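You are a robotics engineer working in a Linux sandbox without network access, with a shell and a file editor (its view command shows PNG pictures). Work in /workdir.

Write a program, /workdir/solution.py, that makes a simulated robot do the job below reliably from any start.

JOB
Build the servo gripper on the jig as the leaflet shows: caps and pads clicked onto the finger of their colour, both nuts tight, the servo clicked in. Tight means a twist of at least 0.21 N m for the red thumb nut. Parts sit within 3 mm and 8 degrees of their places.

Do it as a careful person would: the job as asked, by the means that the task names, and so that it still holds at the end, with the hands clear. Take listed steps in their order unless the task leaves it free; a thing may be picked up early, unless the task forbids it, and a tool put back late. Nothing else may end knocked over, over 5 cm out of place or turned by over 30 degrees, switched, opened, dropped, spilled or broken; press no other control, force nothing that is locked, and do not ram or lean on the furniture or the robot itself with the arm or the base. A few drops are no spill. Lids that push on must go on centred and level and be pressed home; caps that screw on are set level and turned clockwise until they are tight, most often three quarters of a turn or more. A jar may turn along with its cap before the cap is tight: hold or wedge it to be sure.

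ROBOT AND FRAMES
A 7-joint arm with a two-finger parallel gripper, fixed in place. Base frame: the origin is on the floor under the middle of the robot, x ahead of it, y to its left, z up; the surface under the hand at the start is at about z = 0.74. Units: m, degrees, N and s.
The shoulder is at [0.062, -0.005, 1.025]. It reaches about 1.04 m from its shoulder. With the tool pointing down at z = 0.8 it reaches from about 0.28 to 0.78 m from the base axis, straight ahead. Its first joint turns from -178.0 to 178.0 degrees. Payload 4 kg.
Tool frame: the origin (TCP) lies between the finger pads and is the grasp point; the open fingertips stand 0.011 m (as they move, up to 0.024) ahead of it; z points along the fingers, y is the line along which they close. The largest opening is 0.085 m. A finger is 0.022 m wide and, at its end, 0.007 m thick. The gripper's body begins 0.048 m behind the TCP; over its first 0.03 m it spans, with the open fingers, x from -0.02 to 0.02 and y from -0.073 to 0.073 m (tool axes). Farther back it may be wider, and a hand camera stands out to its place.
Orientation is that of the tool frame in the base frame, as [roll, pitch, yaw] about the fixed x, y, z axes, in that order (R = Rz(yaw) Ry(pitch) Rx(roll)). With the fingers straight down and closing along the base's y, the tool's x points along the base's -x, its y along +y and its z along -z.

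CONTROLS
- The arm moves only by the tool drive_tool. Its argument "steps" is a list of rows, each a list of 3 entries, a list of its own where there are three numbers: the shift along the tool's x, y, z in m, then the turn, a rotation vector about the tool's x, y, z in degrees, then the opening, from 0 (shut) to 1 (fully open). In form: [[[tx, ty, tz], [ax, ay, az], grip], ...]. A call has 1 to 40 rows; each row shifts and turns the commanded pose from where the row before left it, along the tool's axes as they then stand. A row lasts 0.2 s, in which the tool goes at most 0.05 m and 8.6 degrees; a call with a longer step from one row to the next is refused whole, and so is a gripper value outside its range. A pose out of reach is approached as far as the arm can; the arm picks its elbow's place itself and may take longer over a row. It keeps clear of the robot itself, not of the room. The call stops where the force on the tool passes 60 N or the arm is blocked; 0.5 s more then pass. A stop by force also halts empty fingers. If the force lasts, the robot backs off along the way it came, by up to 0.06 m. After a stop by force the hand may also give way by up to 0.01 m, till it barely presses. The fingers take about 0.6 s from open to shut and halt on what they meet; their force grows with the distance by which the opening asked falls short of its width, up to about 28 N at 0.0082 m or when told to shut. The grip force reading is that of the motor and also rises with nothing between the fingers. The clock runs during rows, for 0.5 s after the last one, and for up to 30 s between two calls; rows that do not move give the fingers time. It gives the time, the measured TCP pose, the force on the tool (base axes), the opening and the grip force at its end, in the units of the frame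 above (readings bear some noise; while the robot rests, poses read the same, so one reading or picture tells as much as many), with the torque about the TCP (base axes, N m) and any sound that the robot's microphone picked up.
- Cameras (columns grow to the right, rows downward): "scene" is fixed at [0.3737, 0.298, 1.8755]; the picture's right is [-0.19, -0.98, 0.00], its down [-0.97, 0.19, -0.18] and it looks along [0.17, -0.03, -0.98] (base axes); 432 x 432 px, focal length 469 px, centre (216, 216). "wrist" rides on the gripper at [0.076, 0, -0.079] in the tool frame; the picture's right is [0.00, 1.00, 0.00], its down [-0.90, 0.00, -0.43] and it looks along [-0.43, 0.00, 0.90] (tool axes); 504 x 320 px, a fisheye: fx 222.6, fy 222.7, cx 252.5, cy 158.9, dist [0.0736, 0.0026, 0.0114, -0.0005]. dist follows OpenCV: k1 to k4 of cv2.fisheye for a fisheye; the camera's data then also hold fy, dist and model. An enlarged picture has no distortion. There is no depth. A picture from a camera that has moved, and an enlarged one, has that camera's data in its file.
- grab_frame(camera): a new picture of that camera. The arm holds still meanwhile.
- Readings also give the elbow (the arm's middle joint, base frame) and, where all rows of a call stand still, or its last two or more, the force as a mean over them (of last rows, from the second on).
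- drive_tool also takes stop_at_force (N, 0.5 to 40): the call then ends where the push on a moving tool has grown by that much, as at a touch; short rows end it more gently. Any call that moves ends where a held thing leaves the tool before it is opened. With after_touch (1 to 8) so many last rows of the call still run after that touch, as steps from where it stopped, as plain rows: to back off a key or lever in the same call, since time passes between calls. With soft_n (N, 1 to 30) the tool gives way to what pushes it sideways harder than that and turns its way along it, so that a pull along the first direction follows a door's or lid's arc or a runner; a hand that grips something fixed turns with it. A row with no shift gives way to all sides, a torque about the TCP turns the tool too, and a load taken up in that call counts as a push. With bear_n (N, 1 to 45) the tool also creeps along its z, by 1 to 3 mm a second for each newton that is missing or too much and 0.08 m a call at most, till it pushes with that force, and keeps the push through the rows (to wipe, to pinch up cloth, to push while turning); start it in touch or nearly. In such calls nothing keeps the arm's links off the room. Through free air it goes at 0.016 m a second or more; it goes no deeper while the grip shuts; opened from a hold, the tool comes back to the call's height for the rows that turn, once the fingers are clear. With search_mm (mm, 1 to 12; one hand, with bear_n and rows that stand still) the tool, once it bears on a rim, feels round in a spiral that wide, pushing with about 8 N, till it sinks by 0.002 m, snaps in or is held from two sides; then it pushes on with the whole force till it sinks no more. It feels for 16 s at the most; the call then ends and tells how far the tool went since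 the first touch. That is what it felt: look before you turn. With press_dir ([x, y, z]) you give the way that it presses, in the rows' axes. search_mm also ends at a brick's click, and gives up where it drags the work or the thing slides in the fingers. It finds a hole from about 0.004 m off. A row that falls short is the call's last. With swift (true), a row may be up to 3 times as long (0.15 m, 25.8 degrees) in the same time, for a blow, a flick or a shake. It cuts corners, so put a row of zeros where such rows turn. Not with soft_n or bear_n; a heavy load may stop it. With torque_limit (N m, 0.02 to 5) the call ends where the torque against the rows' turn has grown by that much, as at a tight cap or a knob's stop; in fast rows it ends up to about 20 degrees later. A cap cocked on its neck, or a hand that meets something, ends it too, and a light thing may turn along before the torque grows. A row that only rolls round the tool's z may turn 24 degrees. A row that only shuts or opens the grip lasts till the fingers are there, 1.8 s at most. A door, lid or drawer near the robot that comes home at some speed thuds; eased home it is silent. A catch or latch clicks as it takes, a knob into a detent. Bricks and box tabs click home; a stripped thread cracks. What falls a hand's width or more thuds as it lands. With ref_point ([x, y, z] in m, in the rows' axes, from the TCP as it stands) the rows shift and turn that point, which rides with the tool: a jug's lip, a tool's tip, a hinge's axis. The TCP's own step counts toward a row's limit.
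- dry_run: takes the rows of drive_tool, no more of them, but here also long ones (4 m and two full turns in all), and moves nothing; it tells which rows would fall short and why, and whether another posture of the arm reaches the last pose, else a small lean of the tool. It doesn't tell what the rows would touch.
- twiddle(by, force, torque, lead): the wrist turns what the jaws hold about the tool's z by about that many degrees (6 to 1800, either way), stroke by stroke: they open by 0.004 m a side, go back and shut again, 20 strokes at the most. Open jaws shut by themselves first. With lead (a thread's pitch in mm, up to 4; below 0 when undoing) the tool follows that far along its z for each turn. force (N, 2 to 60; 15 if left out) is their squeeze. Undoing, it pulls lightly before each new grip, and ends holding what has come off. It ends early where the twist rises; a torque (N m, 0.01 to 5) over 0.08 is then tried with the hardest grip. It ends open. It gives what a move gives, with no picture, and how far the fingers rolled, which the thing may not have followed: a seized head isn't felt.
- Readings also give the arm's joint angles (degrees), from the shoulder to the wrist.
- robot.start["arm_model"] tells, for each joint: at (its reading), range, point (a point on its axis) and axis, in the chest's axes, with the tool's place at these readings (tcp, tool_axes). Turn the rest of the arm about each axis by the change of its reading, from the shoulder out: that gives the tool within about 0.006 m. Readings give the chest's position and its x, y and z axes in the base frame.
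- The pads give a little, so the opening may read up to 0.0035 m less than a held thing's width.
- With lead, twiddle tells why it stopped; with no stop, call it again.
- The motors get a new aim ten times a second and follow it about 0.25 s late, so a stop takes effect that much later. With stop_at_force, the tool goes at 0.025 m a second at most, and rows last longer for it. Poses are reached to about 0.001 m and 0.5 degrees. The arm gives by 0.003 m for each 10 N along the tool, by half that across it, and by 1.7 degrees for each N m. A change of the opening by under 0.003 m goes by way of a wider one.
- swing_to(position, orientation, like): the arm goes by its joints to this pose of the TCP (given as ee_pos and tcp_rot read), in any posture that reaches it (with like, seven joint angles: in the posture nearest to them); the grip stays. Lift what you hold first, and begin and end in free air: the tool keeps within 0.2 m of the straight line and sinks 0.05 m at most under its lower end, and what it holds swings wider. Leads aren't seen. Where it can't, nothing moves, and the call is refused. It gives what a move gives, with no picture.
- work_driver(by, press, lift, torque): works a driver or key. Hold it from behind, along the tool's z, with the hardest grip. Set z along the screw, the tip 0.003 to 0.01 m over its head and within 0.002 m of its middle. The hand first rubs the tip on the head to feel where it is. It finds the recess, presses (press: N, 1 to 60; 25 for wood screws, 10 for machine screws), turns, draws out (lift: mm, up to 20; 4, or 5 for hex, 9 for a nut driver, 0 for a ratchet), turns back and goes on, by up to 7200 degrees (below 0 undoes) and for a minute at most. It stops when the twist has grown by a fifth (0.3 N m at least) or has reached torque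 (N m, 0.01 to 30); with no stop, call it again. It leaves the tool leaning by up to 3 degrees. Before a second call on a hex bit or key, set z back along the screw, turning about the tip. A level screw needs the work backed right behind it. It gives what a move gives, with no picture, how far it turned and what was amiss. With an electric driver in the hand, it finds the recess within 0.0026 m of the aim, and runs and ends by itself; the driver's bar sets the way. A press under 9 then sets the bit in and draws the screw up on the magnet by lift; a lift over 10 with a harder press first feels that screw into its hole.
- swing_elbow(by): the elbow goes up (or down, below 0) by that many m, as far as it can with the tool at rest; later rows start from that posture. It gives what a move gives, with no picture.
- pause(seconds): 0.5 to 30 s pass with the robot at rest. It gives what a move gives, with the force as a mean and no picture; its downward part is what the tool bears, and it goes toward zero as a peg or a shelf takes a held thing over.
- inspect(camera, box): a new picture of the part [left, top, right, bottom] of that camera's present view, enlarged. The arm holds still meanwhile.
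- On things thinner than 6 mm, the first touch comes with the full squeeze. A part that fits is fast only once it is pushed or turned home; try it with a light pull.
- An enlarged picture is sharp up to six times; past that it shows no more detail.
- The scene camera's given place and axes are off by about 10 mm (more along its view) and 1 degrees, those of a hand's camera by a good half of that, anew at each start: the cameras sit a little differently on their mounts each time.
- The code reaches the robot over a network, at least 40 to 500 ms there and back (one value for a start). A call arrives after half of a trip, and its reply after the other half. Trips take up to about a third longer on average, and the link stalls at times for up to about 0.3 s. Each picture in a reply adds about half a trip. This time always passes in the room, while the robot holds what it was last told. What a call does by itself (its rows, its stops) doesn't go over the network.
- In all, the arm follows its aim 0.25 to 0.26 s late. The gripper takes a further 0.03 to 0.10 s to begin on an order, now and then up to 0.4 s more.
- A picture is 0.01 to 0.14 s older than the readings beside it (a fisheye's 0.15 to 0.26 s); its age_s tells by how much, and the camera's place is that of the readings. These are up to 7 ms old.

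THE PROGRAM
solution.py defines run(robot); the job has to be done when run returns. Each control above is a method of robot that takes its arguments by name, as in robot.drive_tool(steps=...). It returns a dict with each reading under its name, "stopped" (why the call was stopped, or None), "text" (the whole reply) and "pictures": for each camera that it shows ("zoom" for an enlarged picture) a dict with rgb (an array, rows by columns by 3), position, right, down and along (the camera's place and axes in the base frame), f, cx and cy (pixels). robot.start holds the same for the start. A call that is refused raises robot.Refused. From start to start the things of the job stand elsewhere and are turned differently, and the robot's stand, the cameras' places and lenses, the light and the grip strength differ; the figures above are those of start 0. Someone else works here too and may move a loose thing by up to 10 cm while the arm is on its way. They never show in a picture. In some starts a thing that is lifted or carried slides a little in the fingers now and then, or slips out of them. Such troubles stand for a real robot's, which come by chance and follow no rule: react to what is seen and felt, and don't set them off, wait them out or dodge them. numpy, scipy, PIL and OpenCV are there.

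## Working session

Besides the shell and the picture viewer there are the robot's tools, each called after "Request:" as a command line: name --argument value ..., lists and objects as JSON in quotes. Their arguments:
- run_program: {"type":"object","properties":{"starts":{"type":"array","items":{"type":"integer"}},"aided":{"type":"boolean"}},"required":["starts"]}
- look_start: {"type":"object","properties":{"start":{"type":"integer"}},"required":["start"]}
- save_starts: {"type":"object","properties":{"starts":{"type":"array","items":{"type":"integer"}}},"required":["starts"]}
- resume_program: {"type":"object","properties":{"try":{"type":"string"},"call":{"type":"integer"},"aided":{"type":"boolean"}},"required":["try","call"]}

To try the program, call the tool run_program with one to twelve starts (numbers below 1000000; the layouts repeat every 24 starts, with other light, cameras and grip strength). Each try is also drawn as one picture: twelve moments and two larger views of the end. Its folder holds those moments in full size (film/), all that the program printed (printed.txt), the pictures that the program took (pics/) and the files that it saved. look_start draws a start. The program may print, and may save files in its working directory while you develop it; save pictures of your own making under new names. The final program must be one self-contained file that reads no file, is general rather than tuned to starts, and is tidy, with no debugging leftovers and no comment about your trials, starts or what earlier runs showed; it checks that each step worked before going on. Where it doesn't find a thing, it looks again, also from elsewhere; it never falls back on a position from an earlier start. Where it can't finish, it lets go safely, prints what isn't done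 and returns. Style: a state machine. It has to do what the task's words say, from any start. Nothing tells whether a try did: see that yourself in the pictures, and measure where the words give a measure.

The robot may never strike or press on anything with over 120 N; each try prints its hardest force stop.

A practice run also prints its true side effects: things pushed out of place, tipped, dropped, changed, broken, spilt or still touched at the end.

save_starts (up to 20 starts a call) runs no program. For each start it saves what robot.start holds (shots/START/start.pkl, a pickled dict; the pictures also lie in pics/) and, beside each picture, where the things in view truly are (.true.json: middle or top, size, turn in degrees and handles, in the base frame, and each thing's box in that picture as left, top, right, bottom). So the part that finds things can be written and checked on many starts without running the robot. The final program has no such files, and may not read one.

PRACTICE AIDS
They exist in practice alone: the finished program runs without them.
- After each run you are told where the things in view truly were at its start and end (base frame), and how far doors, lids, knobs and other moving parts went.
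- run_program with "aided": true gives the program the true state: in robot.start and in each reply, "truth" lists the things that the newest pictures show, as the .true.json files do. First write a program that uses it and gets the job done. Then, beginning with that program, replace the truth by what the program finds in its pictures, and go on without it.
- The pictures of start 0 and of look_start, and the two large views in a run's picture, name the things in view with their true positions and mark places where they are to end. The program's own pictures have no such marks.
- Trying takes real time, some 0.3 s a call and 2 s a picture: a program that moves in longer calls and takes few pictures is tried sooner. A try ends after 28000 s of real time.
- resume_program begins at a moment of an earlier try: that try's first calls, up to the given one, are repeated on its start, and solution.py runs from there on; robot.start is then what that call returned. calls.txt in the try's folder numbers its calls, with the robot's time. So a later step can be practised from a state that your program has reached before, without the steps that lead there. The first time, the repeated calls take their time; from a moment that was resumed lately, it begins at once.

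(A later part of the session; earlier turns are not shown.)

```bash
cd /workdir && cat src/f_see.py src/g_bench.py
```

```text
# ---------------------------------------------------------------- finding parts by colour and shape

HUES = {"red": (-22, 25), "orange": (-62, -22), "brass": (-100, -62), "green": (-170, -115), "blue": (95, 150)}


@dataclass(eq=False)
class Thing:
    """A part and where it was last seen."""
    kind: Kind
    pose: np.ndarray
    score: float = 1.0

    @property
    def centre(self):
        return carry(self.pose, self.kind.middle)

    @property
    def rank(self):
        """Of two parts seen in one place, the larger is the likelier: the other may be a piece of it."""
        return self.score + 0.004 * min(self.kind.radius, 75)

    def overlaps(self, other):
        small, large = sorted((self, other), key=lambda thing: thing.kind.radius)
        points = carry(inverse(large.pose) @ small.pose, small.kind.cloud)
        return (large.kind.top(points) > 0).mean() > 0.15

    def mask(self, view):
        image = np.zeros(view.shape, np.uint8)
        for solid in self.kind.solids:
            for z in np.linspace(solid.low, solid.high, 2 + int((solid.high - solid.low) / 3)):
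                pixels = view.project(carry(self.pose, at_height(solid.outline, z)))
                cv2.fillPoly(image, [np.clip(np.rint(pixels), -20000, 20000).astype(np.int32)], 1)
        return image > 0


def tints(view, blur):
    """Red and blue against green, and the brightness, all as logarithms."""
    level = np.log(cv2.GaussianBlur(view.rgb, (0, 0), blur) + 6)
    return level[..., ::2] - level[..., 1:2], level.mean(2)


class Palette:
    """Sorts pixels by colour, with the jig as the standard of white."""

    def __init__(self, view, jig):
        tint, level = tints(view, 1.5)
        hand = view.hand(10)
        zones = [view.paint([carry(jig, at_height(box((0, 30), 105 + d, 135 + d), 0))]) & ~hand for d in (-6, 15, 50)]
        self.white = np.median(tint[zones[0]], 0)
        around = zones[2] & ~zones[1] & (np.abs((tint - self.white).mean(2) + 0.1) < 0.06)
        self.table = np.median(tint[around], 0) - self.white
        self.level = np.median(level[around])

    def sort(self, view):
        tint, level = tints(view, 0.8)
        tint -= self.white
        hue = np.degrees(np.arctan2(tint[..., 1], tint[..., 0]))
        strength = np.linalg.norm(tint, axis=2)
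        masks = {name: (hue > low) & (hue <= high) & (strength > (0.42 if name == "green" else 0.33))
                 for name, (low, high) in HUES.items()}
        share = tint @ self.table / (self.table @ self.table)
        aside = np.linalg.norm(tint - share[..., None] * self.table, axis=2)
        table = (share > 0.55) & (aside < 0.09) & ~masks["green"]
        if table.mean() > 0.05:
            self.level = np.median(level[table])
        grey = (strength < 0.3) & ~(table & (level > self.level - 0.9))
        masks["black"] = grey & (level < self.level - 0.45)
        masks["white"] = grey & ~masks["black"] & (share < 0.55) & (aside < 0.09)
        masks["table"] = table & ~masks["black"]
        return masks


def silhouette(kind, pose, eye, cell, size):
    """The outline that a part hides of the table, seen from the eye, on a grid round its middle."""
    image = np.zeros((size, size), np.uint8)
    centre = carry(pose, kind.middle)[:2]
    for solid in kind.solids if kind is not SPACER else [Solid(SPACER.outline, 12, 12)]:
        if solid.colour != "":
            for z in np.linspace(solid.low, solid.high, 2 + int((solid.high - solid.low) / 4)):
                points = carry(pose, at_height(solid.outline, z))
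                ground = eye[:2] + (points[:, :2] - eye[:2]) * ((eye[2] - pose[2, 3]) / (eye[2] - points[:, 2:]))
                cv2.fillPoly(image, [np.rint(16 * ((ground - centre) / cell + size // 2)).astype(np.int32)], 1, shift=4)
    return image


def match_shape(view, kind, mask, seen, spot, reach):
    """The pose within reach of a spot on the table at which the part best fills the mask, and how well."""
    cell = float(np.clip(kind.radius / 20, 0.7, 2.0))
    slope = np.linalg.norm(spot[:2] - view.eye[:2]) / (view.eye[2] - spot[2] - kind.height)
    half, span = int((1.1 * kind.radius + slope * kind.height + 5) / cell), int(reach / cell) + 1
    steps = cell * np.arange(-half - span, half + span + 1)
    pixels = view.project(np.dstack([*np.meshgrid(steps, steps), np.zeros((len(steps),) * 2)]) + spot)
    known = view.sample(seen.astype(np.float32), pixels)
    filled = view.sample((mask & seen).astype(np.float32), pixels)

    def at(yaw):
        pose = flat(*spot, yaw) @ flat(*-kind.middle)
        shape = silhouette(kind, pose, view.eye, cell, 2 * half + 1)
        ring = grown(shape, 4 / cell) & ~grown(shape, 1)
        inside, shown, outside = (cv2.matchTemplate(image, zone.astype(np.float32), cv2.TM_CCORR) / zone.sum()
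                                  for image, zone in ((filled, shape), (known, shape), (filled, ring)))
        score = inside + 0.3 * (1 - shown) - outside
        row, column = np.unravel_index(score.argmax(), score.shape)
        return score.max(), yaw, flat(cell * (column - span), cell * (row - span), 0) @ pose

    if kind.period < 90:
        return at(0)[::2]
    stride = 8 if kind.radius > 30 else 15
    best = max(map(at, np.arange(0, kind.period, stride)), key=lambda found: found[0])
    return max(map(at, best[1] + stride * np.linspace(-0.5, 0.5, 5)), key=lambda found: found[0])[::2]


def blobs_like(view, masks, seen, kind):
    """Patches of the part's colour and roughly its size that the table surrounds: mask, patch and its spot."""
    mask = masks[kind.colour] & seen
    if kind.colour == "black":
        mask |= masks["white"] & seen
    elif kind in FINGERS.values():
        gap = min(15, 9 * view.focal / (view.eye[2] - TABLE_Z))
        mask |= grown(grown(mask, gap), -gap) & ~masks["table"] & seen
    count, labels, stats, middles = cv2.connectedComponentsWithStats(mask.astype(np.uint8))
    area = cv2.contourArea(kind.outline.astype(np.float32))
    for label in np.flatnonzero(stats[1:, cv2.CC_STAT_AREA] > 25) + 1:
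        spot = np.r_[view.ground(middles[label], TABLE_Z + kind.height / 2)[0, :2], TABLE_Z]
        scale, blob = view.scale(spot), labels == label
        if scale < 0.35 or not 0.35 < (blob & masks[kind.colour]).sum() / scale ** 2 / area < 5:
            continue
        near = grown(blob, min(2 * scale, 4))
        border = grown(near, min(4 * scale, 10)) & ~near & seen
        cut = near[[0, -1]].any() or near[:, [0, -1]].any() or (near & view.hand(6)).any()
        if (border & masks["table"]).sum() > 0.3 * border.sum() and not (cut and kind.radius < 40):
            yield mask, blob, spot


def with_horn(view, masks, thing):
    """The servo, turned so that its white horn is where the picture has it; None if it has none."""
    horn = SERVO.solids[1]
    poses = [thing.pose, thing.pose @ flat(0, 0, 0, 180)]
    shares = [view.pick(masks["white"], view.project(carry(pose, along(horn.outline, horn.high, 2)[0] * (0.6, 1, 1)))).mean()
              for pose in poses]
    return Thing(SERVO, poses[np.argmax(shares)], thing.score + 0.1) if max(shares) > 0.5 else None


def find_things(view, masks, seen):
    """The parts that stand on the table, as far as the picture shows them."""
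    found = []
    for kind in KINDS:
        for mask, blob, spot in blobs_like(view, masks, seen, kind):
            score, pose = match_shape(view, kind, mask, seen, spot, 6 + 0.4 * kind.radius)
            thing = Thing(kind, pose, score)
            thing = with_horn(view, masks, thing) if kind is SERVO else thing
            if thing and thing.score > 0.68:
                found.append((thing, blob))
    things, taken = [], np.zeros(view.shape, bool)
    for thing, blob in sorted(found, key=lambda pair: -pair[0].rank):
        shape = thing.mask(view)
        if (shape & taken).sum() < 0.4 * shape.sum():
            things.append(thing)
            taken |= grown(shape, 2)
    return things


# ---------------------------------------------------------------- measuring a part by its edges

ON_TABLE = (5, 5, 0.01, 0.01, 0.01, 5)


def model_edges(view, kind, pose, metal=False):
    """Points of the part's edges that the camera can see, with their normals and directions, in its frame."""
    eye = carry(inverse(pose), view.eye)
    spacing = float(np.clip(kind.radius / 20, 0.8, 3))
    edges = [along(outline, z, min(spacing, 1.2)) for outline, z in kind.rims]
    for solid in kind.solids:
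        if solid.colour != "" or metal or solid is kind.solids[0]:
            top, normals = along(solid.outline, solid.high, spacing)
            side = (solid.high - solid.low) * ((eye - top) * normals).sum(1) / (eye[2] - solid.high)
            plain = (side < 0) | (side > 1.5)
            edges.append((top[plain], normals[plain]))
            if solid.colour != "" or solid is kind.solids[0]:
                edges.append((at_height(top[side > 0, :2], solid.low), normals[side > 0]))
    points, normals = (np.vstack(part) for part in zip(*edges))
    rays = (eye - points) / (eye - points)[:, 2:]
    way = (points + 0.4 * normals)[:, None] + np.arange(1, kind.height + 1)[:, None] * rays[:, None]
    free = (kind.top(way) < way[..., 2] + 0.01).all(1)
    world = carry(pose, points)
    between = np.abs(carry(inverse(view.tool), world)[:, 1]) < view.gap / 2 - 1
    in_hand = between & (carry(inverse(view.tool), world)[:, 2] < tip_depth(view.gap) + 15)
    pixels = view.project(world)
    free &= view.holds(pixels, 3) & (in_hand | ~view.pick(view.hand(4), pixels))
    return points[free], np.stack([normals, np.cross((0, 0, 1), normals)], 1)[free]


def edge_scores(view, kind, poses, blur, metal=False):
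    """For each pose: how strongly the picture has edges where the part would have them."""
    points, normals = model_edges(view, kind, poses[len(poses) // 2], metal)
    if len(points) < 10:
        return np.zeros(len(poses))
    sigma = max(0.8, blur * view.scale(poses[0][:3, 3]))
    image = cv2.GaussianBlur(view.level, (0, 0), sigma) * sigma
    first = poses[len(poses) // 2]
    ways = view.project(carry(first, points + 0.1 * normals[:, 1])) - view.project(carry(first, points))
    ways /= np.linalg.norm(ways, axis=1)[:, None] + 1e-9
    pixels = view.project(points @ poses[:, :3, :3].transpose(0, 2, 1) + poses[:, None, :3, 3])
    across, down = (view.sample(np.gradient(image, axis=axis), pixels) for axis in (1, 0))
    strength = np.linalg.norm(across * ways[:, 1:] - down * ways[:, :1], axis=2)
    return (strength / (strength + 0.06)).mean(1)


def fit_edges(view, kind, pose, spread, pivot=None, reaches=(1.0, 0.6)):
    """Fits a part's pose to the picture's edges. spread: how far it may shift and turn about the pivot's axes.

    Returns the pose and the share of the edges that were found.
    """
    pivot = pose @ flat(*kind.middle) if pivot is None else pivot
    local, spread, x, share = inverse(pivot) @ pose, np.array(spread, float), np.zeros(6), 0.0
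    for reach in reaches:
        points, normals = model_edges(view, kind, pose)
        if len(points) < 12:
            return pose, 0.0
        scale = view.scale(carry(pose, kind.middle))
        pixels, across, offsets, values, inside = view.profiles(
            view.level, carry(pose, points), normals @ pose[:3, :3].T, reach * scale + 3)
        slope = np.linalg.norm(ndimage.gaussian_filter1d(values, 2, axis=1, order=1, mode="nearest"), axis=2)
        offset, strength = peaks(slope[:, 3:-3], offsets[3:-3], 1 / (1 + (offsets[3:-3] / (reach * scale + 1)) ** 2))
        good = inside & (strength > 0.008)
        found, weight = pixels + offset[:, None] * across, np.minimum(strength / 0.03, 1) * good

        def misses(x):
            return ((view.project(carry(pivot @ nudge(x * spread) @ local, points)) - found) * across).sum(1) / scale

        for _ in range(4):
            robust = np.sqrt(weight / (1 + (misses(x) / (reach / 4)) ** 2) * 30 / len(points)) / 0.12
            x = least_squares(lambda x: np.r_[robust * misses(x), x], x, max_nfev=3).x
        pose = pivot @ nudge(x * spread) @ local
        share = (good & (np.abs(misses(x)) < 0.25 + 0.5 / scale)).sum() / max(inside.sum(), 1)
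    return pose, share


def best_of(view, kind, pivot, pose, steps, blur):
    """The pose, among those that the steps about the pivot lead to, that the picture's edges favour."""
    moves = np.tile(np.eye(4), (len(steps), 1, 1))
    moves[:, :3, 3], moves[:, :3, :3] = steps[:, :3], Rotation.from_rotvec(steps[:, 3:], degrees=True).as_matrix()
    poses = pivot @ moves @ (inverse(pivot) @ pose)
    return poses[np.argmax(edge_scores(view, kind, poses, blur))]


def locate(view, kind, pose, reach=3.0):
    """The exact pose of a level part that is near the given one, and the share of its edges found."""
    shifts = np.linspace(-reach, reach, 2 * int(reach / 0.6) + 1)
    swing = kind.period / 2 if kind.period < 90 else min(12, 50 * reach / kind.radius)
    yaws = np.linspace(-swing, swing, 2 * int(swing * kind.radius / 40) + 1)
    pose = best_of(view, kind, pose @ flat(*kind.middle), pose, lattice(shifts, shifts, 0, 0, 0, yaws), 0.4)
    return fit_edges(view, kind, pose, ON_TABLE)


def settle(view, thing):
    """Measures a part on the table; a plate may lie either way round."""
    fits = [locate(view, thing.kind, thing.pose @ flat(0, 0, 0, yaw))
            for yaw in ((0, 180) if thing.kind in (PALM, COVER) else (0,))]
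    return max(fits, key=lambda fit: edge_scores(view, thing.kind, fit[0][None], 0.3, metal=True)[0])


def held_pose(view, kind, grip):
    """Where a part sits in the fingers, against the tool, and the share of its edges found."""
    pivot = view.tool @ flat(0, 0, tip_depth(view.gap) - 5)
    spin = 8 if 0 < kind.period < 90 else 1
    tip = 1.0 if kind.radius > 30 else 0.3
    pose = view.tool @ grip
    steps = lattice(np.arange(-1.5, 1.6, 0.5), (-0.5, 0, 0.5), 0, 0, (-tip, 0, tip), np.linspace(-spin, spin, 9))
    firm = fit_edges(view, kind, best_of(view, kind, pivot, pose, steps, 0.35), (2, 0.5, 0.2, 0.3, tip, spin), pivot)
    slid = firm[0]
    for size, blur in ((1, 0.8), (0.3, 0.35)):
        tips = np.linspace(-20, 20, 27 if kind.radius > 30 else 11)
        steps = size * lattice(np.arange(-12, 12.1, 1), 0, np.arange(-8, 8.1, 2), 0, tips, 0)
        slid = best_of(view, kind, pivot, slid, steps, blur)
    slid = fit_edges(view, kind, slid, (3, 0.5, 3, 0.5, 4, spin), pivot)
    change = inverse(pivot) @ slid[0] @ inverse(firm[0]) @ pivot
    moved = np.linalg.norm(change[:3, 3]) > 2 or np.linalg.norm(turn_of(change)) > 2.5 or slid[1] > firm[1] + 0.2
    pose, share = slid if moved and slid[1] > firm[1] + 0.05 else firm
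    return inverse(view.tool) @ pose, share


# ---------------------------------------------------------------- what stands on the table

LEAFLET_WIDTH, LEAFLET_LENGTH, LEAFLET_SLOPE = 425.0, 300.0, 60.0
MAP_CELL = 5.0
LOW_CLUTTER, TALL_CLUTTER = 25.0, 130.0


class Bench:
    """The jig with what is built on it, the loose parts, the leaflet and whatever else is in the way."""

    def __init__(self, jig, palette, views):
        self.jig, self.palette = jig, palette
        self.plate = Thing(JIG, raised(jig, -JIG_HEIGHT))
        self.loose, self.built = [], []
        across, away = np.meshgrid(np.arange(-700, 600, MAP_CELL), np.arange(-300, 500, MAP_CELL))
        self.places = carry(self.plate.pose, np.dstack([across, away, 0 * away]))
        sights = [(view, palette.sort(view)) for view in views]
        table = np.any([self.charted(view, grown(grown(masks["table"], -4), 4)) for view, masks in sights], 0)
        pale = np.any([self.charted(view, masks["white"] & ~view.hand(6) & ~grown(self.plate.mask(view), 3))
                       for view, masks in sights], 0)
        self.board = self.find_leaflet(np.where(table, -1.0, 1.0 * pale))
        _, labels, stats, _ = cv2.connectedComponentsWithStats(table.astype(np.uint8))
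        hull = cv2.convexHull(cv2.findNonZero(np.uint8(labels == 1 + np.argmax(stats[1:, cv2.CC_STAT_AREA]))))[:, 0]
        self.edge = self.places[hull[:, 1], hull[:, 0], :2].astype(np.float32)
        self.clutter = grown(cv2.fillConvexPoly(np.zeros(table.shape, np.uint8), hull, 1), -3)
        self.clutter &= np.any([self.charted(view, ~view.hand(6)) for view in views], 0)
        for view in views:
            self.take_in(view)

    def charted(self, view, mask):
        return view.sample(mask.astype(np.float32), view.project(self.places)) > 0.5

    def find_leaflet(self, paleness):
        """Points on the leaflet's face, from the straight foot that it has on the table behind the jig."""
        cells = lattice(*[np.arange(-55, 56)] * 2)[:, ::-1] * MAP_CELL
        behind = carry(inverse(self.jig), self.places)[..., 1] > JIG_PLATE[:, 1].max()
        best = (0, None)
        for yaw in range(-40, 41, 2):
            x, y = (cells @ turn(0, 0, yaw)[:2, :2]).T
            beside = np.abs(x) - LEAFLET_WIDTH / 2
            weights = (np.abs(y) < 15) * (beside < 25) * np.where((y > 0) & (beside < 0), 1.0, -1.0)
            score = cv2.filter2D(paleness, -1, weights.reshape(111, 111), borderType=cv2.BORDER_CONSTANT) * behind
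            if score.max() > best[0]:
                best = (score.max(), flat(*self.places.reshape(-1, 3)[score.argmax()], yaw_of(self.jig) + yaw))
        if best[1] is None:
            raise Trouble("the leaflet isn't found")
        x, up = lattice(np.linspace(-1, 1, 89) * (LEAFLET_WIDTH / 2 + 6), np.linspace(0, LEAFLET_LENGTH, 41)).T
        return carry(best[1], np.c_[x, up[:, None] * direction(LEAFLET_SLOPE)] - (0, 3, 0))

    def take_in(self, view):
        """Brings the list of loose parts up to date with a picture, and returns the parts that it shows."""
        masks = self.palette.sort(view)
        known = grown(self.plate.mask(view), 2) | view.paint([self.board], 2)
        seen = ~view.hand(6) & ~(known & (masks["white"] | masks["black"]))
        for thing in self.built:
            seen &= ~thing.mask(view)
        for thing in list(self.loose):
            shape = thing.mask(view)
            whole = view.holds(view.project(carry(thing.pose, thing.kind.cloud))).mean() > 0.7
            if whole and (shape & seen & masks["table"]).sum() > (0.9 if thing.kind is SPACER else 0.6) * shape.sum():
                self.loose.remove(thing)
        found = [thing for thing in find_things(view, masks, seen)
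                 if self.on_table(thing.centre[None], -5) and self.enter(thing)]
        for thing in self.loose:
            known |= thing.mask(view)
        bare = grown(grown(masks["table"], -3), 3) | grown(known, 8)
        self.clutter &= ~self.charted(view, bare & ~view.hand(6))
        return found

    def enter(self, thing):
        """Lists a part unless a likelier one has its place."""
        rivals = [other for other in self.loose if thing.overlaps(other)]
        if any(other.rank > thing.rank + (0.15 if other.kind is thing.kind else 0) for other in rivals):
            return False
        self.loose = [other for other in self.loose if other not in rivals] + [thing]
        return True

    def obstacles(self, but=None, clutter=LOW_CLUTTER):
        """Points on the top of all that stands on the table. clutter: the height taken for unknown things."""
        things = [thing for thing in [self.plate] + self.built + self.loose if thing is not but]
        unknown = self.places[grown(grown(self.clutter, -1), 1)] + (0, 0, clutter)
        return np.vstack([self.board, unknown] + [carry(thing.pose, thing.kind.cloud) for thing in things])

    def on_table(self, points, margin):
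        return all(cv2.pointPolygonTest(self.edge, (float(x), float(y)), True) > margin for x, y in points[:, :2])
```

```bash
cd /workdir && cat src/h_plan.py src/i_build.py
```

```text
# ---------------------------------------------------------------- planning grasps and ways

HOVER = 75.0


def near(points, pose, reach):
    return points[np.linalg.norm(points[:, :2] - pose[:2, 3], axis=1) < reach]


def room(pose, width, points, inner=None):
    """How much room the hand has sideways at this pose and on its way in: by the fingertips, and elsewhere."""
    x, y, z = carry(inverse(pose), points).T
    y, half, tip = np.abs(y), width / 2, tip_depth(width)
    inner = half if inner is None else inner
    boxes = [(-11, 11, inner, half + 7.5, tip + 0.5), (-11, 11, inner, half + 15, tip - 16),
             (-11, 11, inner, half + 24, tip - 24), (-20, 20, 0, half + 38, tip - 35),
             (-38, 38, 0, 74, -42), (30, 110, 0, 40, -52), (-80, 80, 0, 80, -130)]
    gaps = []
    for back, front, within, without, low in boxes:
        level = (z < low) & (z > -330) & (y > within - 1)
        aside = np.maximum([np.maximum(back - x[level], x[level] - front), y[level] - without], 0)
        gaps.append(np.linalg.norm(aside, axis=0).min(initial=50))
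    return gaps[0], min(gaps[1:])


@dataclass
class Grasp:
    """A tool pose, the grip that the part has then and the opening to come in with. builds: it can be fitted so."""
    hold: Hold
    pose: np.ndarray
    grip: np.ndarray
    opening: float
    cost: float
    builds: bool

    @property
    def hover(self):
        return self.pose @ flat(0, 0, -HOVER)


class Planner:
    """Chooses grasps, places to put a part down and ways through the air."""

    def __init__(self, model, bench):
        self.model, self.bench = model, bench

    def strain(self, pose, lift=HOVER):
        """A cost for how awkward a pose is for the arm; infinite out of reach."""
        if not (self.model.in_span(pose) and self.model.in_span(pose @ flat(0, 0, -lift))):
            return np.inf
        twist = abs(self.model.twist(pose))
        inward = max(0, twist - 100) * max(0, 420 - self.model.radius(pose[:3, 3])) / 1500
        return twist / 60 + max(0, twist - 150) / 10 + inward

    @staticmethod
    def tool_at(pose, hold, across, lean=0.0):
        """The tool's pose for a hold on a part at this pose."""
        rotation = pointing_down(yaw_of(pose) + across - 90, lean)
        tip = carry(pose, (*hold.point, hold.height + 11 * np.sin(np.radians(lean))))
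        return frame(tip - rotation[:, 2] * tip_depth(hold.width - 2), rotation)

    @staticmethod
    def directions(hold):
        if hold.across is None:
            return np.arange(0, 360, 15.0)
        return hold.across + np.array([0, 180])

    def crowding(self, pose, width, low, tall, inner=None):
        """The play that the open fingers can have on each side, and a cost for how tight the place is."""
        tips, body = room(pose, width, low, inner)
        play = min(5.0, tips / 2)
        if play < 1.2 or body < 1:
            return play, np.inf
        doubt = 8 if room(pose, width, tall)[1] < 5 else 0
        return play, 1.5 * (5 - play) + max(0, 15 - body) / 2 + doubt

    def surroundings(self, pose, but=None):
        return [near(self.bench.obstacles(but, height), pose, 330) for height in (LOW_CLUTTER, TALL_CLUTTER)]

    def seat(self, kind, hold, grip, target, around=None):
        """How to set a part, held at grip in the tool, on its target: cost, the part's pose and the fingers' play."""
        around = around or self.surroundings(target)
        options = []
        for yaw in np.arange(0, 360, 15.0 if kind.period == 0 else kind.period):
            place = target @ flat(0, 0, 0, yaw)
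            tool = place @ inverse(grip)
            cost = self.strain(tool)
            play, tight = self.crowding(tool, hold.width, *around) if cost < np.inf else (0, 0)
            options.append((cost + tight, place, play))
        return min(options, key=lambda option: option[0])

    def grasp(self, thing, target, tried=()):
        """The best grasp for fitting the part; failing that, one to fetch it to a better place."""
        kind, around, there = thing.kind, self.surroundings(thing.pose, thing), self.surroundings(target)
        options = []
        for hold in kind.holds:
            for across in self.directions(hold) if hold.builds else ():
                pose = self.tool_at(thing.pose, hold, across)
                option = self.rate(hold, pose, thing.pose, hold.width, around, tried, True)
                if option.cost < np.inf and hold.across is not None:
                    option.cost += self.seat(kind, hold, option.grip, target, there)[0]
                options.append(option)
        if min(option.cost for option in options) > 18:
            options += [option for hold in kind.holds for option in self.fetches(thing, hold, around, tried)]
        best = min(options, key=lambda option: option.cost)
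        return best if best.cost < np.inf else None

    def rate(self, hold, pose, part, width, around, tried, builds):
        cost, play = hold.cost + self.strain(pose), 0
        if cost < np.inf:
            play, tight = self.crowding(pose, width, *around, inner=hold.width / 2)
            cost += tight + 6 * sum(np.abs(pose - other)[:3].dot((10, 10, 10, 1)).sum() < 8 for other in tried)
        return Grasp(hold, pose, inverse(pose) @ part, width + 2 * play, cost, builds)

    def fetches(self, thing, hold, around, tried):
        """Grasps that lean to reach farther. A bar may be taken askew: it turns as the fingers shut."""
        skews = (0, -15, 15, -30, 30, -45, 45, -60, 60) if hold.across is not None and hold.builds else (0,)
        for skew in skews:
            width = hold.width / np.cos(np.radians(skew)) + 22 * abs(np.tan(np.radians(skew)))
            turned = thing.pose @ flat(*hold.point, 0, skew) @ inverse(flat(*hold.point, 0))
            struck = (thing.kind.top(carry(inverse(turned), around[0])) > 0).any()
            if skew and (struck or width > FULL_OPENING - 6):
                continue
            for across in self.directions(hold) + skew:
                poses = (self.tool_at(thing.pose, hold, across, lean) for lean in (0, 12, 22, 32, 42, 52))
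                pose = next((pose for pose in poses if self.strain(pose) < np.inf), None)
                if pose is not None:
                    option = self.rate(hold, pose, turned, width, around, tried, False)
                    option.cost += 18 + tilt_of(pose) / 5 + abs(skew) / 4
                    yield option

    def parking(self, kind, hold, grip, pose):
        """A free and handy place on the table for a part that is held at grip and was level at pose."""
        bench, options = self.bench, []
        obstacles = cKDTree(bench.obstacles()[:, :2])
        middle = carry(pose, kind.middle)
        spots = carry(bench.plate.pose, at_height(lattice(np.arange(-450, 451, 15), np.arange(-180, 260, 15)), 0))
        radii = np.linalg.norm(spots[:, :2] - self.model.shoulder[:2], axis=1)
        spots = spots[(radii > 380) & (radii < 660) & (obstacles.query(spots[:, :2])[0] > 20)]
        outline = at_height(rim(kind.outline, 8), 0) - kind.middle
        for spot in spots:
            for spin in (0, -40, 40, -80, 80):
                yaw = yaw_of(pose) + self.model.azimuth(spot) - self.model.azimuth(middle) + spin
                place = flat(*spot, yaw)
                space = obstacles.query(carry(place, outline)[:, :2])[0].min()
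                if space > 12:
                    way = np.linalg.norm(spot - middle) + np.linalg.norm(spot - bench.jig[:3, 3])
                    options.append((max(0, 35 - space) / 2 + way / 60 + abs(spin) / 40, place @ flat(*-kind.middle)))
        best = (np.inf, None)
        for cost, place in sorted(options, key=lambda option: option[0])[:300]:
            tool = place @ inverse(grip)
            cost += self.strain(tool)
            if cost < best[0] and bench.on_table(carry(place, kind.corners()), 15):
                cost += self.crowding(tool, hold.width + 10, *self.surroundings(tool), inner=0)[1]
                best = min(best, (cost, place), key=lambda option: option[0])
        if best[1] is None:
            raise Trouble(f"there is no free place for the {kind.name}")
        return best[1]

    def way(self, arm, goal, load=None):
        """Poses that lead to the goal round the arm's base, as low as is clear. load: a part and its grip."""
        obstacles = self.bench.obstacles(clutter=TALL_CLUTTER)
        obstacles = obstacles[obstacles[:, 2] > TABLE_Z + 12]
        start, best = arm.aim, (np.inf, None)
        for lift, pull in sorted(lattice((0, 20, 45, 80, 130, 190), (0, 90, 180)).tolist(), key=lambda c: c[0] + c[1]):
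            height = max(start[2, 3], goal[2, 3]) + lift
            first, last = raised(start, height - start[2, 3]), raised(goal, height - goal[2, 3])
            level = self.bowed(first, arm.line(first, last, 30, ease=2), pull)
            cost = (lift + pull) / 100 + 100 * any(not self.model.in_span(pose) for pose in level)
            for pose in level if cost < best[0] else ():
                points = near(obstacles, pose, 330)
                space = min(room(pose @ flat(0, 0, 8), arm.opening, points, 0))
                if load:
                    local = carry(inverse(pose @ load[1]), points)
                    low, high = load[0].corners()[[0, -1], :2]
                    aside = np.linalg.norm(np.maximum(np.maximum(low - local[:, :2], local[:, :2] - high), 0), axis=1)
                    space = min(space, aside[local[:, 2] > -8].min(initial=50))
                cost += max(0, 12 - space)
            if cost < best[0]:
                best = (cost, [first] + level)
            if cost < (lift + pull) / 100 + 0.01:
                break
        return best[1]

    def bowed(self, start, poses, pull):
        """Bends a straight way so that it keeps its distance from the arm's base, less pull in the middle."""
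        axis = self.model.shoulder[:2]
        ends = [pose[:2, 3] - axis for pose in (start, poses[-1])]
        length = np.linalg.norm(ends[1] - ends[0])
        if length < 60:
            return poses
        bent = []
        for pose in poses:
            share = np.linalg.norm(pose[:2, 3] - start[:2, 3]) / length
            radius = self.model.radius(pose[:3, 3]) - min(pull, length / 3) * np.sin(np.pi * share)
            least = min(330, (1 - share) * np.linalg.norm(ends[0]) + share * np.linalg.norm(ends[1]))
            place = axis + max(radius, least) * direction(self.model.azimuth(pose[:3, 3]))
            bent.append(frame((*place, pose[2, 3]), pose[:3, :3]))
        return bent


# ---------------------------------------------------------------- the state machine

SURVEY_HEIGHT = TABLE_Z + 290
SURVEY_SPOTS = [(0, 150), (-300, 180), (-280, -60), (0, -120), (270, -60), (280, 180)]
CALIBRATION_VIEWS = [(0, 24, 290, 12, 125), (100, 0, 260, 20, 125), (0, 0, 280, 25, 125), (-100, 0, 260, 20, 125),
                     (-55, 0, 160, 25, 75)]
SEARCH_SPOTS = [(x, y) for x in (-450, -300, -150, 0, 170, 340) for y in (-110, 50, 210)]
ABOVE_PINS = 12.0
MOST_ATTEMPTS, MOST_TROUBLES = 16, 8


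class Builder:
    """Each state is a method that returns the next state, or None at the end."""

    def __init__(self, robot):
        self.arm = Arm(robot)
        self.model = self.arm.model
        self.camera = Camera(robot, self.arm)
        self.todo = list(LEAFLET)
        self.frames, self.doubts = {}, []
        self.bench = self.grasp = self.trouble = None
        self.begin_step()

    def begin_step(self):
        self.tried, self.unsearched, self.last_seen = [], list(SEARCH_SPOTS), None
        self.attempts = self.troubles = 0

    def run(self):
        state = self.find_jig
        while state:
            try:
                state = state()
            except (Trouble, self.arm.robot.Refused) as trouble:
                self.trouble, self.troubles = trouble, self.troubles + 1
                if self.troubles > MOST_TROUBLES + 2:
                    state = self.report
                elif self.troubles > MOST_TROUBLES or self.bench is None:
                    state = self.give_up
                else:
                    state = self.lost if isinstance(trouble, Dropped) else self.recover

    # ------------------------------------------------------------ getting to know the place

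    def find_jig(self):
        start = self.model.azimuth(self.arm.pose[:3, 3])
        for offset in (0, 45, -45, 90, -90):
            azimuth = start + offset
            pose = frame((*self.model.shoulder[:2] + 400 * direction(azimuth), SURVEY_HEIGHT + 10),
                         pointing_down(azimuth, 15))
            if offset or not self.arm.swing(pose):
                self.arm.move(pose)
            for guess in jig_guesses(self.camera.wide(190)):
                if self.model.radius(guess[:3, 3]) < 750:
                    view = self.camera.look(carry(guess, at_height(box((0, 0), 110, 140), 0)))
                    for yaw in (0, 180):
                        trace = trace_jig(view, guess @ flat(0, 0, 0, yaw) @ flat(*-JIG.middle))
                        if trace:
                            self.frames["jig"] = flat(*trace[0][:2, 3], TABLE_Z + JIG_HEIGHT, yaw_of(trace[0]))
                            return self.calibrate
        raise Trouble("the jig isn't found")

    def calibrate(self):
        jig, views, traces = self.frames["jig"], [], []
        middle = carry(jig, JIG.middle)
        for twist, lean, distance, slant, half in CALIBRATION_VIEWS:
            pose = self.camera.pose_to_see(middle, distance, self.model.azimuth(middle) + twist, lean, slant)
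            if self.model.posture(pose) is None or self.arm.move(pose, ease=3):
                continue
            self.arm.rest()
            view = self.camera.look(carry(jig, at_height(box(JIG.middle[:2], min(half, 95), half), 0)))
            self.camera.average_mount(view)
            trace = trace_jig(view, jig)
            if trace:
                views.append(view)
                traces.append(trace[1])
                if len(views) >= 3:
                    self.camera.error, jig, miss = calibrate(views, traces, jig)
        if len(views) < 3 or miss > 0.3:
            raise Trouble("the camera can't be calibrated on the jig")
        self.frames["jig"], self.palette = jig, Palette(views[0], jig)
        return self.survey

    def vantage(self, spot, height=SURVEY_HEIGHT - TABLE_Z):
        """A pose, high above everything, from which the camera has a spot of the table in view."""
        azimuth = self.model.azimuth(spot)
        lean = np.clip((self.model.radius(spot) - 400) / 12, 0, 28)
        pose = self.camera.pose_to_see(spot, height + 100, azimuth, lean, 10)
        radius = np.clip(self.model.radius(pose[:3, 3]), 300, 640)
        return frame((*self.model.shoulder[:2] + radius * direction(azimuth), TABLE_Z + height), pose[:3, :3])

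    def survey(self):
        jig, views = self.frames["jig"], []
        self.arm.move(raised(self.arm.aim, 120))
        for spot in SURVEY_SPOTS:
            self.arm.move(self.vantage(carry(jig, (*spot, -JIG_HEIGHT))))
            self.arm.rest()
            views.append(self.camera.wide(160))
        self.bench = Bench(jig, self.palette, views)
        self.planner = Planner(self.model, self.bench)
        return self.choose

    # ------------------------------------------------------------ taking a part

    @property
    def target(self):
        return self.frames[self.step.on] @ self.step.place

    def travel(self, goal, load=None):
        first, *level = self.planner.way(self.arm, goal, load)
        up = self.arm.line(self.arm.aim, first, 30, ease=1) if first[2, 3] > self.arm.aim[2, 3] + 1 else []
        stopped = self.arm.follow(up + level + self.arm.line(level[-1], goal, 30, ease=3))
        if stopped:
            raise Trouble(stopped)

    def unwind(self):
        """Brings the arm, with the hand empty, back to its usual posture."""
        azimuth = self.model.azimuth(self.frames["jig"][:3, 3])
        place = (*self.model.shoulder[:2] + 400 * direction(azimuth), SURVEY_HEIGHT + 10)
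        self.travel(frame(place, pointing_down(azimuth + self.arm.twist)))
        if not self.arm.swing(frame(place, pointing_down(azimuth))):
            raise Trouble("the arm can't get back to its usual posture")
        return self.choose

    def choose(self):
        if not self.todo:
            return self.finish
        if self.arm.wound_up:
            return self.unwind
        self.step = self.todo[0]
        things = [thing for thing in self.bench.loose if thing.kind is self.step.kind]
        plans = [(self.planner.grasp(thing, self.target, self.tried), thing) for thing in things]
        plans = [(grasp, thing) for grasp, thing in plans if grasp]
        if not plans:
            return self.search
        self.grasp, self.thing = min(plans, key=lambda plan: plan[0].cost - 100 * min(plan[1].score, 0.8)
                                     + apart(plan[1].pose, self.target) / 100)
        return self.approach

    def search(self):
        """Looks at one more patch of the table, beginning where the part was last seen."""
        if not self.unsearched:
            self.trouble = f"no {self.step.kind.name} is found that the hand can take"
            return self.give_up
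        jig = self.frames["jig"]
        start = carry(inverse(jig), self.arm.aim[:3, 3] if self.last_seen is None else self.last_seen)[:2]
        spot = min(self.unsearched, key=lambda spot: np.linalg.norm(spot - start))
        self.unsearched.remove(spot)
        self.arm.opening = FULL_OPENING
        self.travel(self.vantage(carry(jig, (*spot, -JIG_HEIGHT)), 220))
        self.arm.rest()
        self.bench.take_in(self.camera.wide(130))
        return self.choose

    def approach(self):
        """Looks at the part again from close above it."""
        bench, expected = self.bench, self.thing
        self.attempts += 1
        if self.attempts > MOST_ATTEMPTS:
            self.trouble = f"the {expected.kind.name} can't be taken and fitted"
            return self.give_up
        self.arm.opening, self.last_seen = FULL_OPENING, expected.centre
        self.travel(self.grasp.hover)
        self.arm.rest()
        view = self.camera.look(carry(expected.pose, expected.kind.corners(30)))
        bench.loose.remove(expected)
        things = [thing for thing in bench.take_in(view)
                  if thing.kind is expected.kind and np.linalg.norm(thing.centre - expected.centre) < 30]
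        self.thing = min(things or [expected], key=lambda thing: np.linalg.norm(thing.centre - expected.centre))
        self.thing.pose, share = settle(view, self.thing)
        bench.loose = [thing for thing in bench.loose if thing is not self.thing]
        if share < (0.4 if things else 0.55):
            bench.take_in(self.camera.wide(170))
            return self.choose
        bench.loose = [thing for thing in bench.loose if not thing.overlaps(self.thing)] + [self.thing]
        self.grasp = self.planner.grasp(self.thing, self.target, self.tried)
        if self.grasp is None:
            return self.choose
        return self.pick if apart(self.grasp.hover, self.arm.aim) < 25 else self.approach

    def pick(self):
        arm, grasp, thing = self.arm, self.grasp, self.thing
        arm.opening = grasp.opening
        self.travel(grasp.hover)
        above = grasp.pose @ flat(0, 0, min(grasp.hold.height - thing.kind.top(np.array(grasp.hold.point)), -8) - 6)
        touched = arm.feel(above, 5, 5)
        if not touched:
            arm.trim(above, 1.0)
            touched = arm.feel(grasp.pose, 4, 2.5) and np.linalg.norm(arm.pose[:3, 3] - grasp.pose[:3, 3]) > 2.5
        if not touched:
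            arm.grip(0)
        if touched or not grasp.hold.width - 5 < arm.gap < grasp.hold.width + (3 if grasp.builds else 15):
            self.tried.append(grasp.pose)
            arm.grip(grasp.opening)
            arm.move(grasp.hover)
            return self.choose
        self.bench.loose.remove(thing)
        off = (inverse(grasp.pose) @ arm.pose)[:3, 3]
        self.grip, self.misses, arm.loaded = flat(-off[0], 0, -off[2]) @ grasp.grip, 0, True
        arm.move(raised(arm.aim, 25), 8, 0)
        return self.carry_over if grasp.builds else self.park

    def park(self):
        """Puts the part down where it is easy to grip."""
        arm, kind = self.arm, self.step.kind
        held = arm.aim @ self.grip
        place = self.planner.parking(kind, self.grasp.hold, self.grip, flat(*held[:2, 3], TABLE_Z, yaw_of(held)))
        tool = place @ inverse(self.grip)
        self.travel(raised(tool, 25), (kind, self.grip))
        arm.feel(raised(tool, 4), 4, 5) or arm.feel(raised(tool, -1), 3, 1.5)
        arm.grip(arm.gap + 12)
        arm.move(arm.aim @ flat(0, 0, -HOVER), 25)
        self.bench.loose.append(Thing(kind, place, 0.8))
        return self.choose

    # ------------------------------------------------------------ fitting it

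    def carry_over(self):
        cost, self.place, self.play = self.planner.seat(self.step.kind, self.grasp.hold, self.grip, self.target)
        self.travel(raised(self.place @ inverse(self.grip), self.step.lead + ABOVE_PINS), (self.step.kind, self.grip))
        return self.align

    def align(self):
        """Measures how the part sits in the fingers."""
        kind = self.step.kind
        self.arm.rest()
        view = self.camera.look(carry(self.arm.pose @ self.grip, kind.corners(12)))
        self.grip, share = held_pose(view, kind, self.grip)
        self.seat = self.place @ inverse(self.grip)
        if tilt_of(self.seat) > 8:
            raise Trouble(f"the {kind.name} has slid too far in the fingers")
        return self.insert

    def height(self):
        """How far the held part still is above its place."""
        return self.arm.pose[2, 3] - self.seat[2, 3]

    def insert(self):
        arm, step = self.arm, self.step
        arm.heard = ""
        above = raised(self.seat, step.lead + 2)
        if not arm.feel(above, 3, 2.5):
            arm.trim(above, 0.6)
            if not arm.feel(raised(self.seat, step.lead - 3.5), 6, 1.2) and step.fit != "screw":
                if arm.force[2] < 3 or self.height() < step.lead - 2.2:
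                    arm.feel(raised(self.seat, -2), 8, 2)
        self.misses += 1
        if self.misses % 2 == 0 and self.height() > 3 and step.fit != "screw":
            arm.follow([arm.aim] * 3, bear_n=10, search_mm=4)
        if self.height() < (step.lead + 0.5 if step.fit == "screw" else 3):
            return {"loose": self.release, "click": self.click, "screw": self.screw}[step.fit]
        arm.move(raised(arm.aim, self.seat[2, 3] + step.lead + ABOVE_PINS - arm.aim[2, 3]), 5)
        if self.misses >= 4:
            raise Trouble(f"the {step.kind.name} doesn't go in")
        return self.align

    def click(self):
        arm = self.arm
        for depth, force in ((10, 20), (25, 35)):
            arm.feel(raised(self.seat, -depth), force, 1.5)
            if "snap" in arm.heard or "click" in arm.heard:
                break
        return self.release

    def screw(self):
        arm = self.arm
        arm.loaded = False
        for stroke in range(14):
            sweep = 150 + arm.joints[6]
            if arm.roll(sweep, min(sweep / 360 * 1.0, max(self.height(), 0)), torque_limit=0.12):
                break
            arm.grip(36)
            arm.roll(-300)
            arm.grip(24)
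        arm.grip(36)
        arm.roll(-30 * round((arm.joints[6] - 60) / -30) or 30)
        self.arm.call("twiddle", by=300, force=15, torque=0.3, lead=1.0)
        self.arm.opening = self.arm.gap
        return self.release

    def release(self):
        arm = self.arm
        arm.move(raised(arm.aim, max(0, arm.pose[2, 3] - arm.aim[2, 3])), 3, 0)
        arm.grip(self.grasp.hold.width + 2 * max(self.play, 2))
        arm.move(raised(arm.aim, 60), 15)
        return self.check

    def check(self):
        kind = self.step.kind
        self.arm.grip(FULL_OPENING)
        view = self.camera.look(carry(self.place, kind.corners(12)))
        pose, share = locate(view, kind, self.place)
        self.frames[kind.name] = pose if share > 0.5 and apart(pose, self.place) < 1.2 else self.place
        self.bench.built.append(Thing(kind, self.place))
        self.todo.pop(0)
        self.begin_step()
        return self.choose

    # ------------------------------------------------------------ troubles and the end

    def lost(self):
        """Looks for a part that has left the fingers."""
        arm = self.arm
        self.last_seen, self.unsearched = carry(arm.pose @ self.grip, self.step.kind.middle), list(SEARCH_SPOTS)
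        arm.move(raised(arm.aim, 70))
        arm.grip(FULL_OPENING)
        self.bench.take_in(self.camera.wide(170))
        return self.choose

    def recover(self):
        """Rises clear of whatever stopped the step, puts down what is held and begins the step anew."""
        arm = self.arm
        arm.move(raised(arm.aim, 30), 10)
        if self.grasp:
            self.tried.append(self.grasp.pose)
        return self.park if arm.loaded else self.choose

    def give_up(self):
        arm = self.arm
        if arm.loaded:
            arm.feel(raised(arm.aim, TABLE_Z - arm.aim[2, 3]), 4, 5)
            arm.grip(arm.gap + 10)
        arm.move(raised(arm.aim, max(0, SURVEY_HEIGHT - 100 - arm.aim[2, 3])), 15)
        return self.report

    def finish(self):
        self.travel(self.vantage(self.frames["jig"][:3, 3]))
        return self.report

    def report(self):
        if self.todo:
            print(f"Stopped: {self.trouble}. Not fitted: {', '.join(step.kind.name for step in self.todo)}.")
        else:
            print("The gripper is built.")


def run(robot):
    Builder(robot).run()
```

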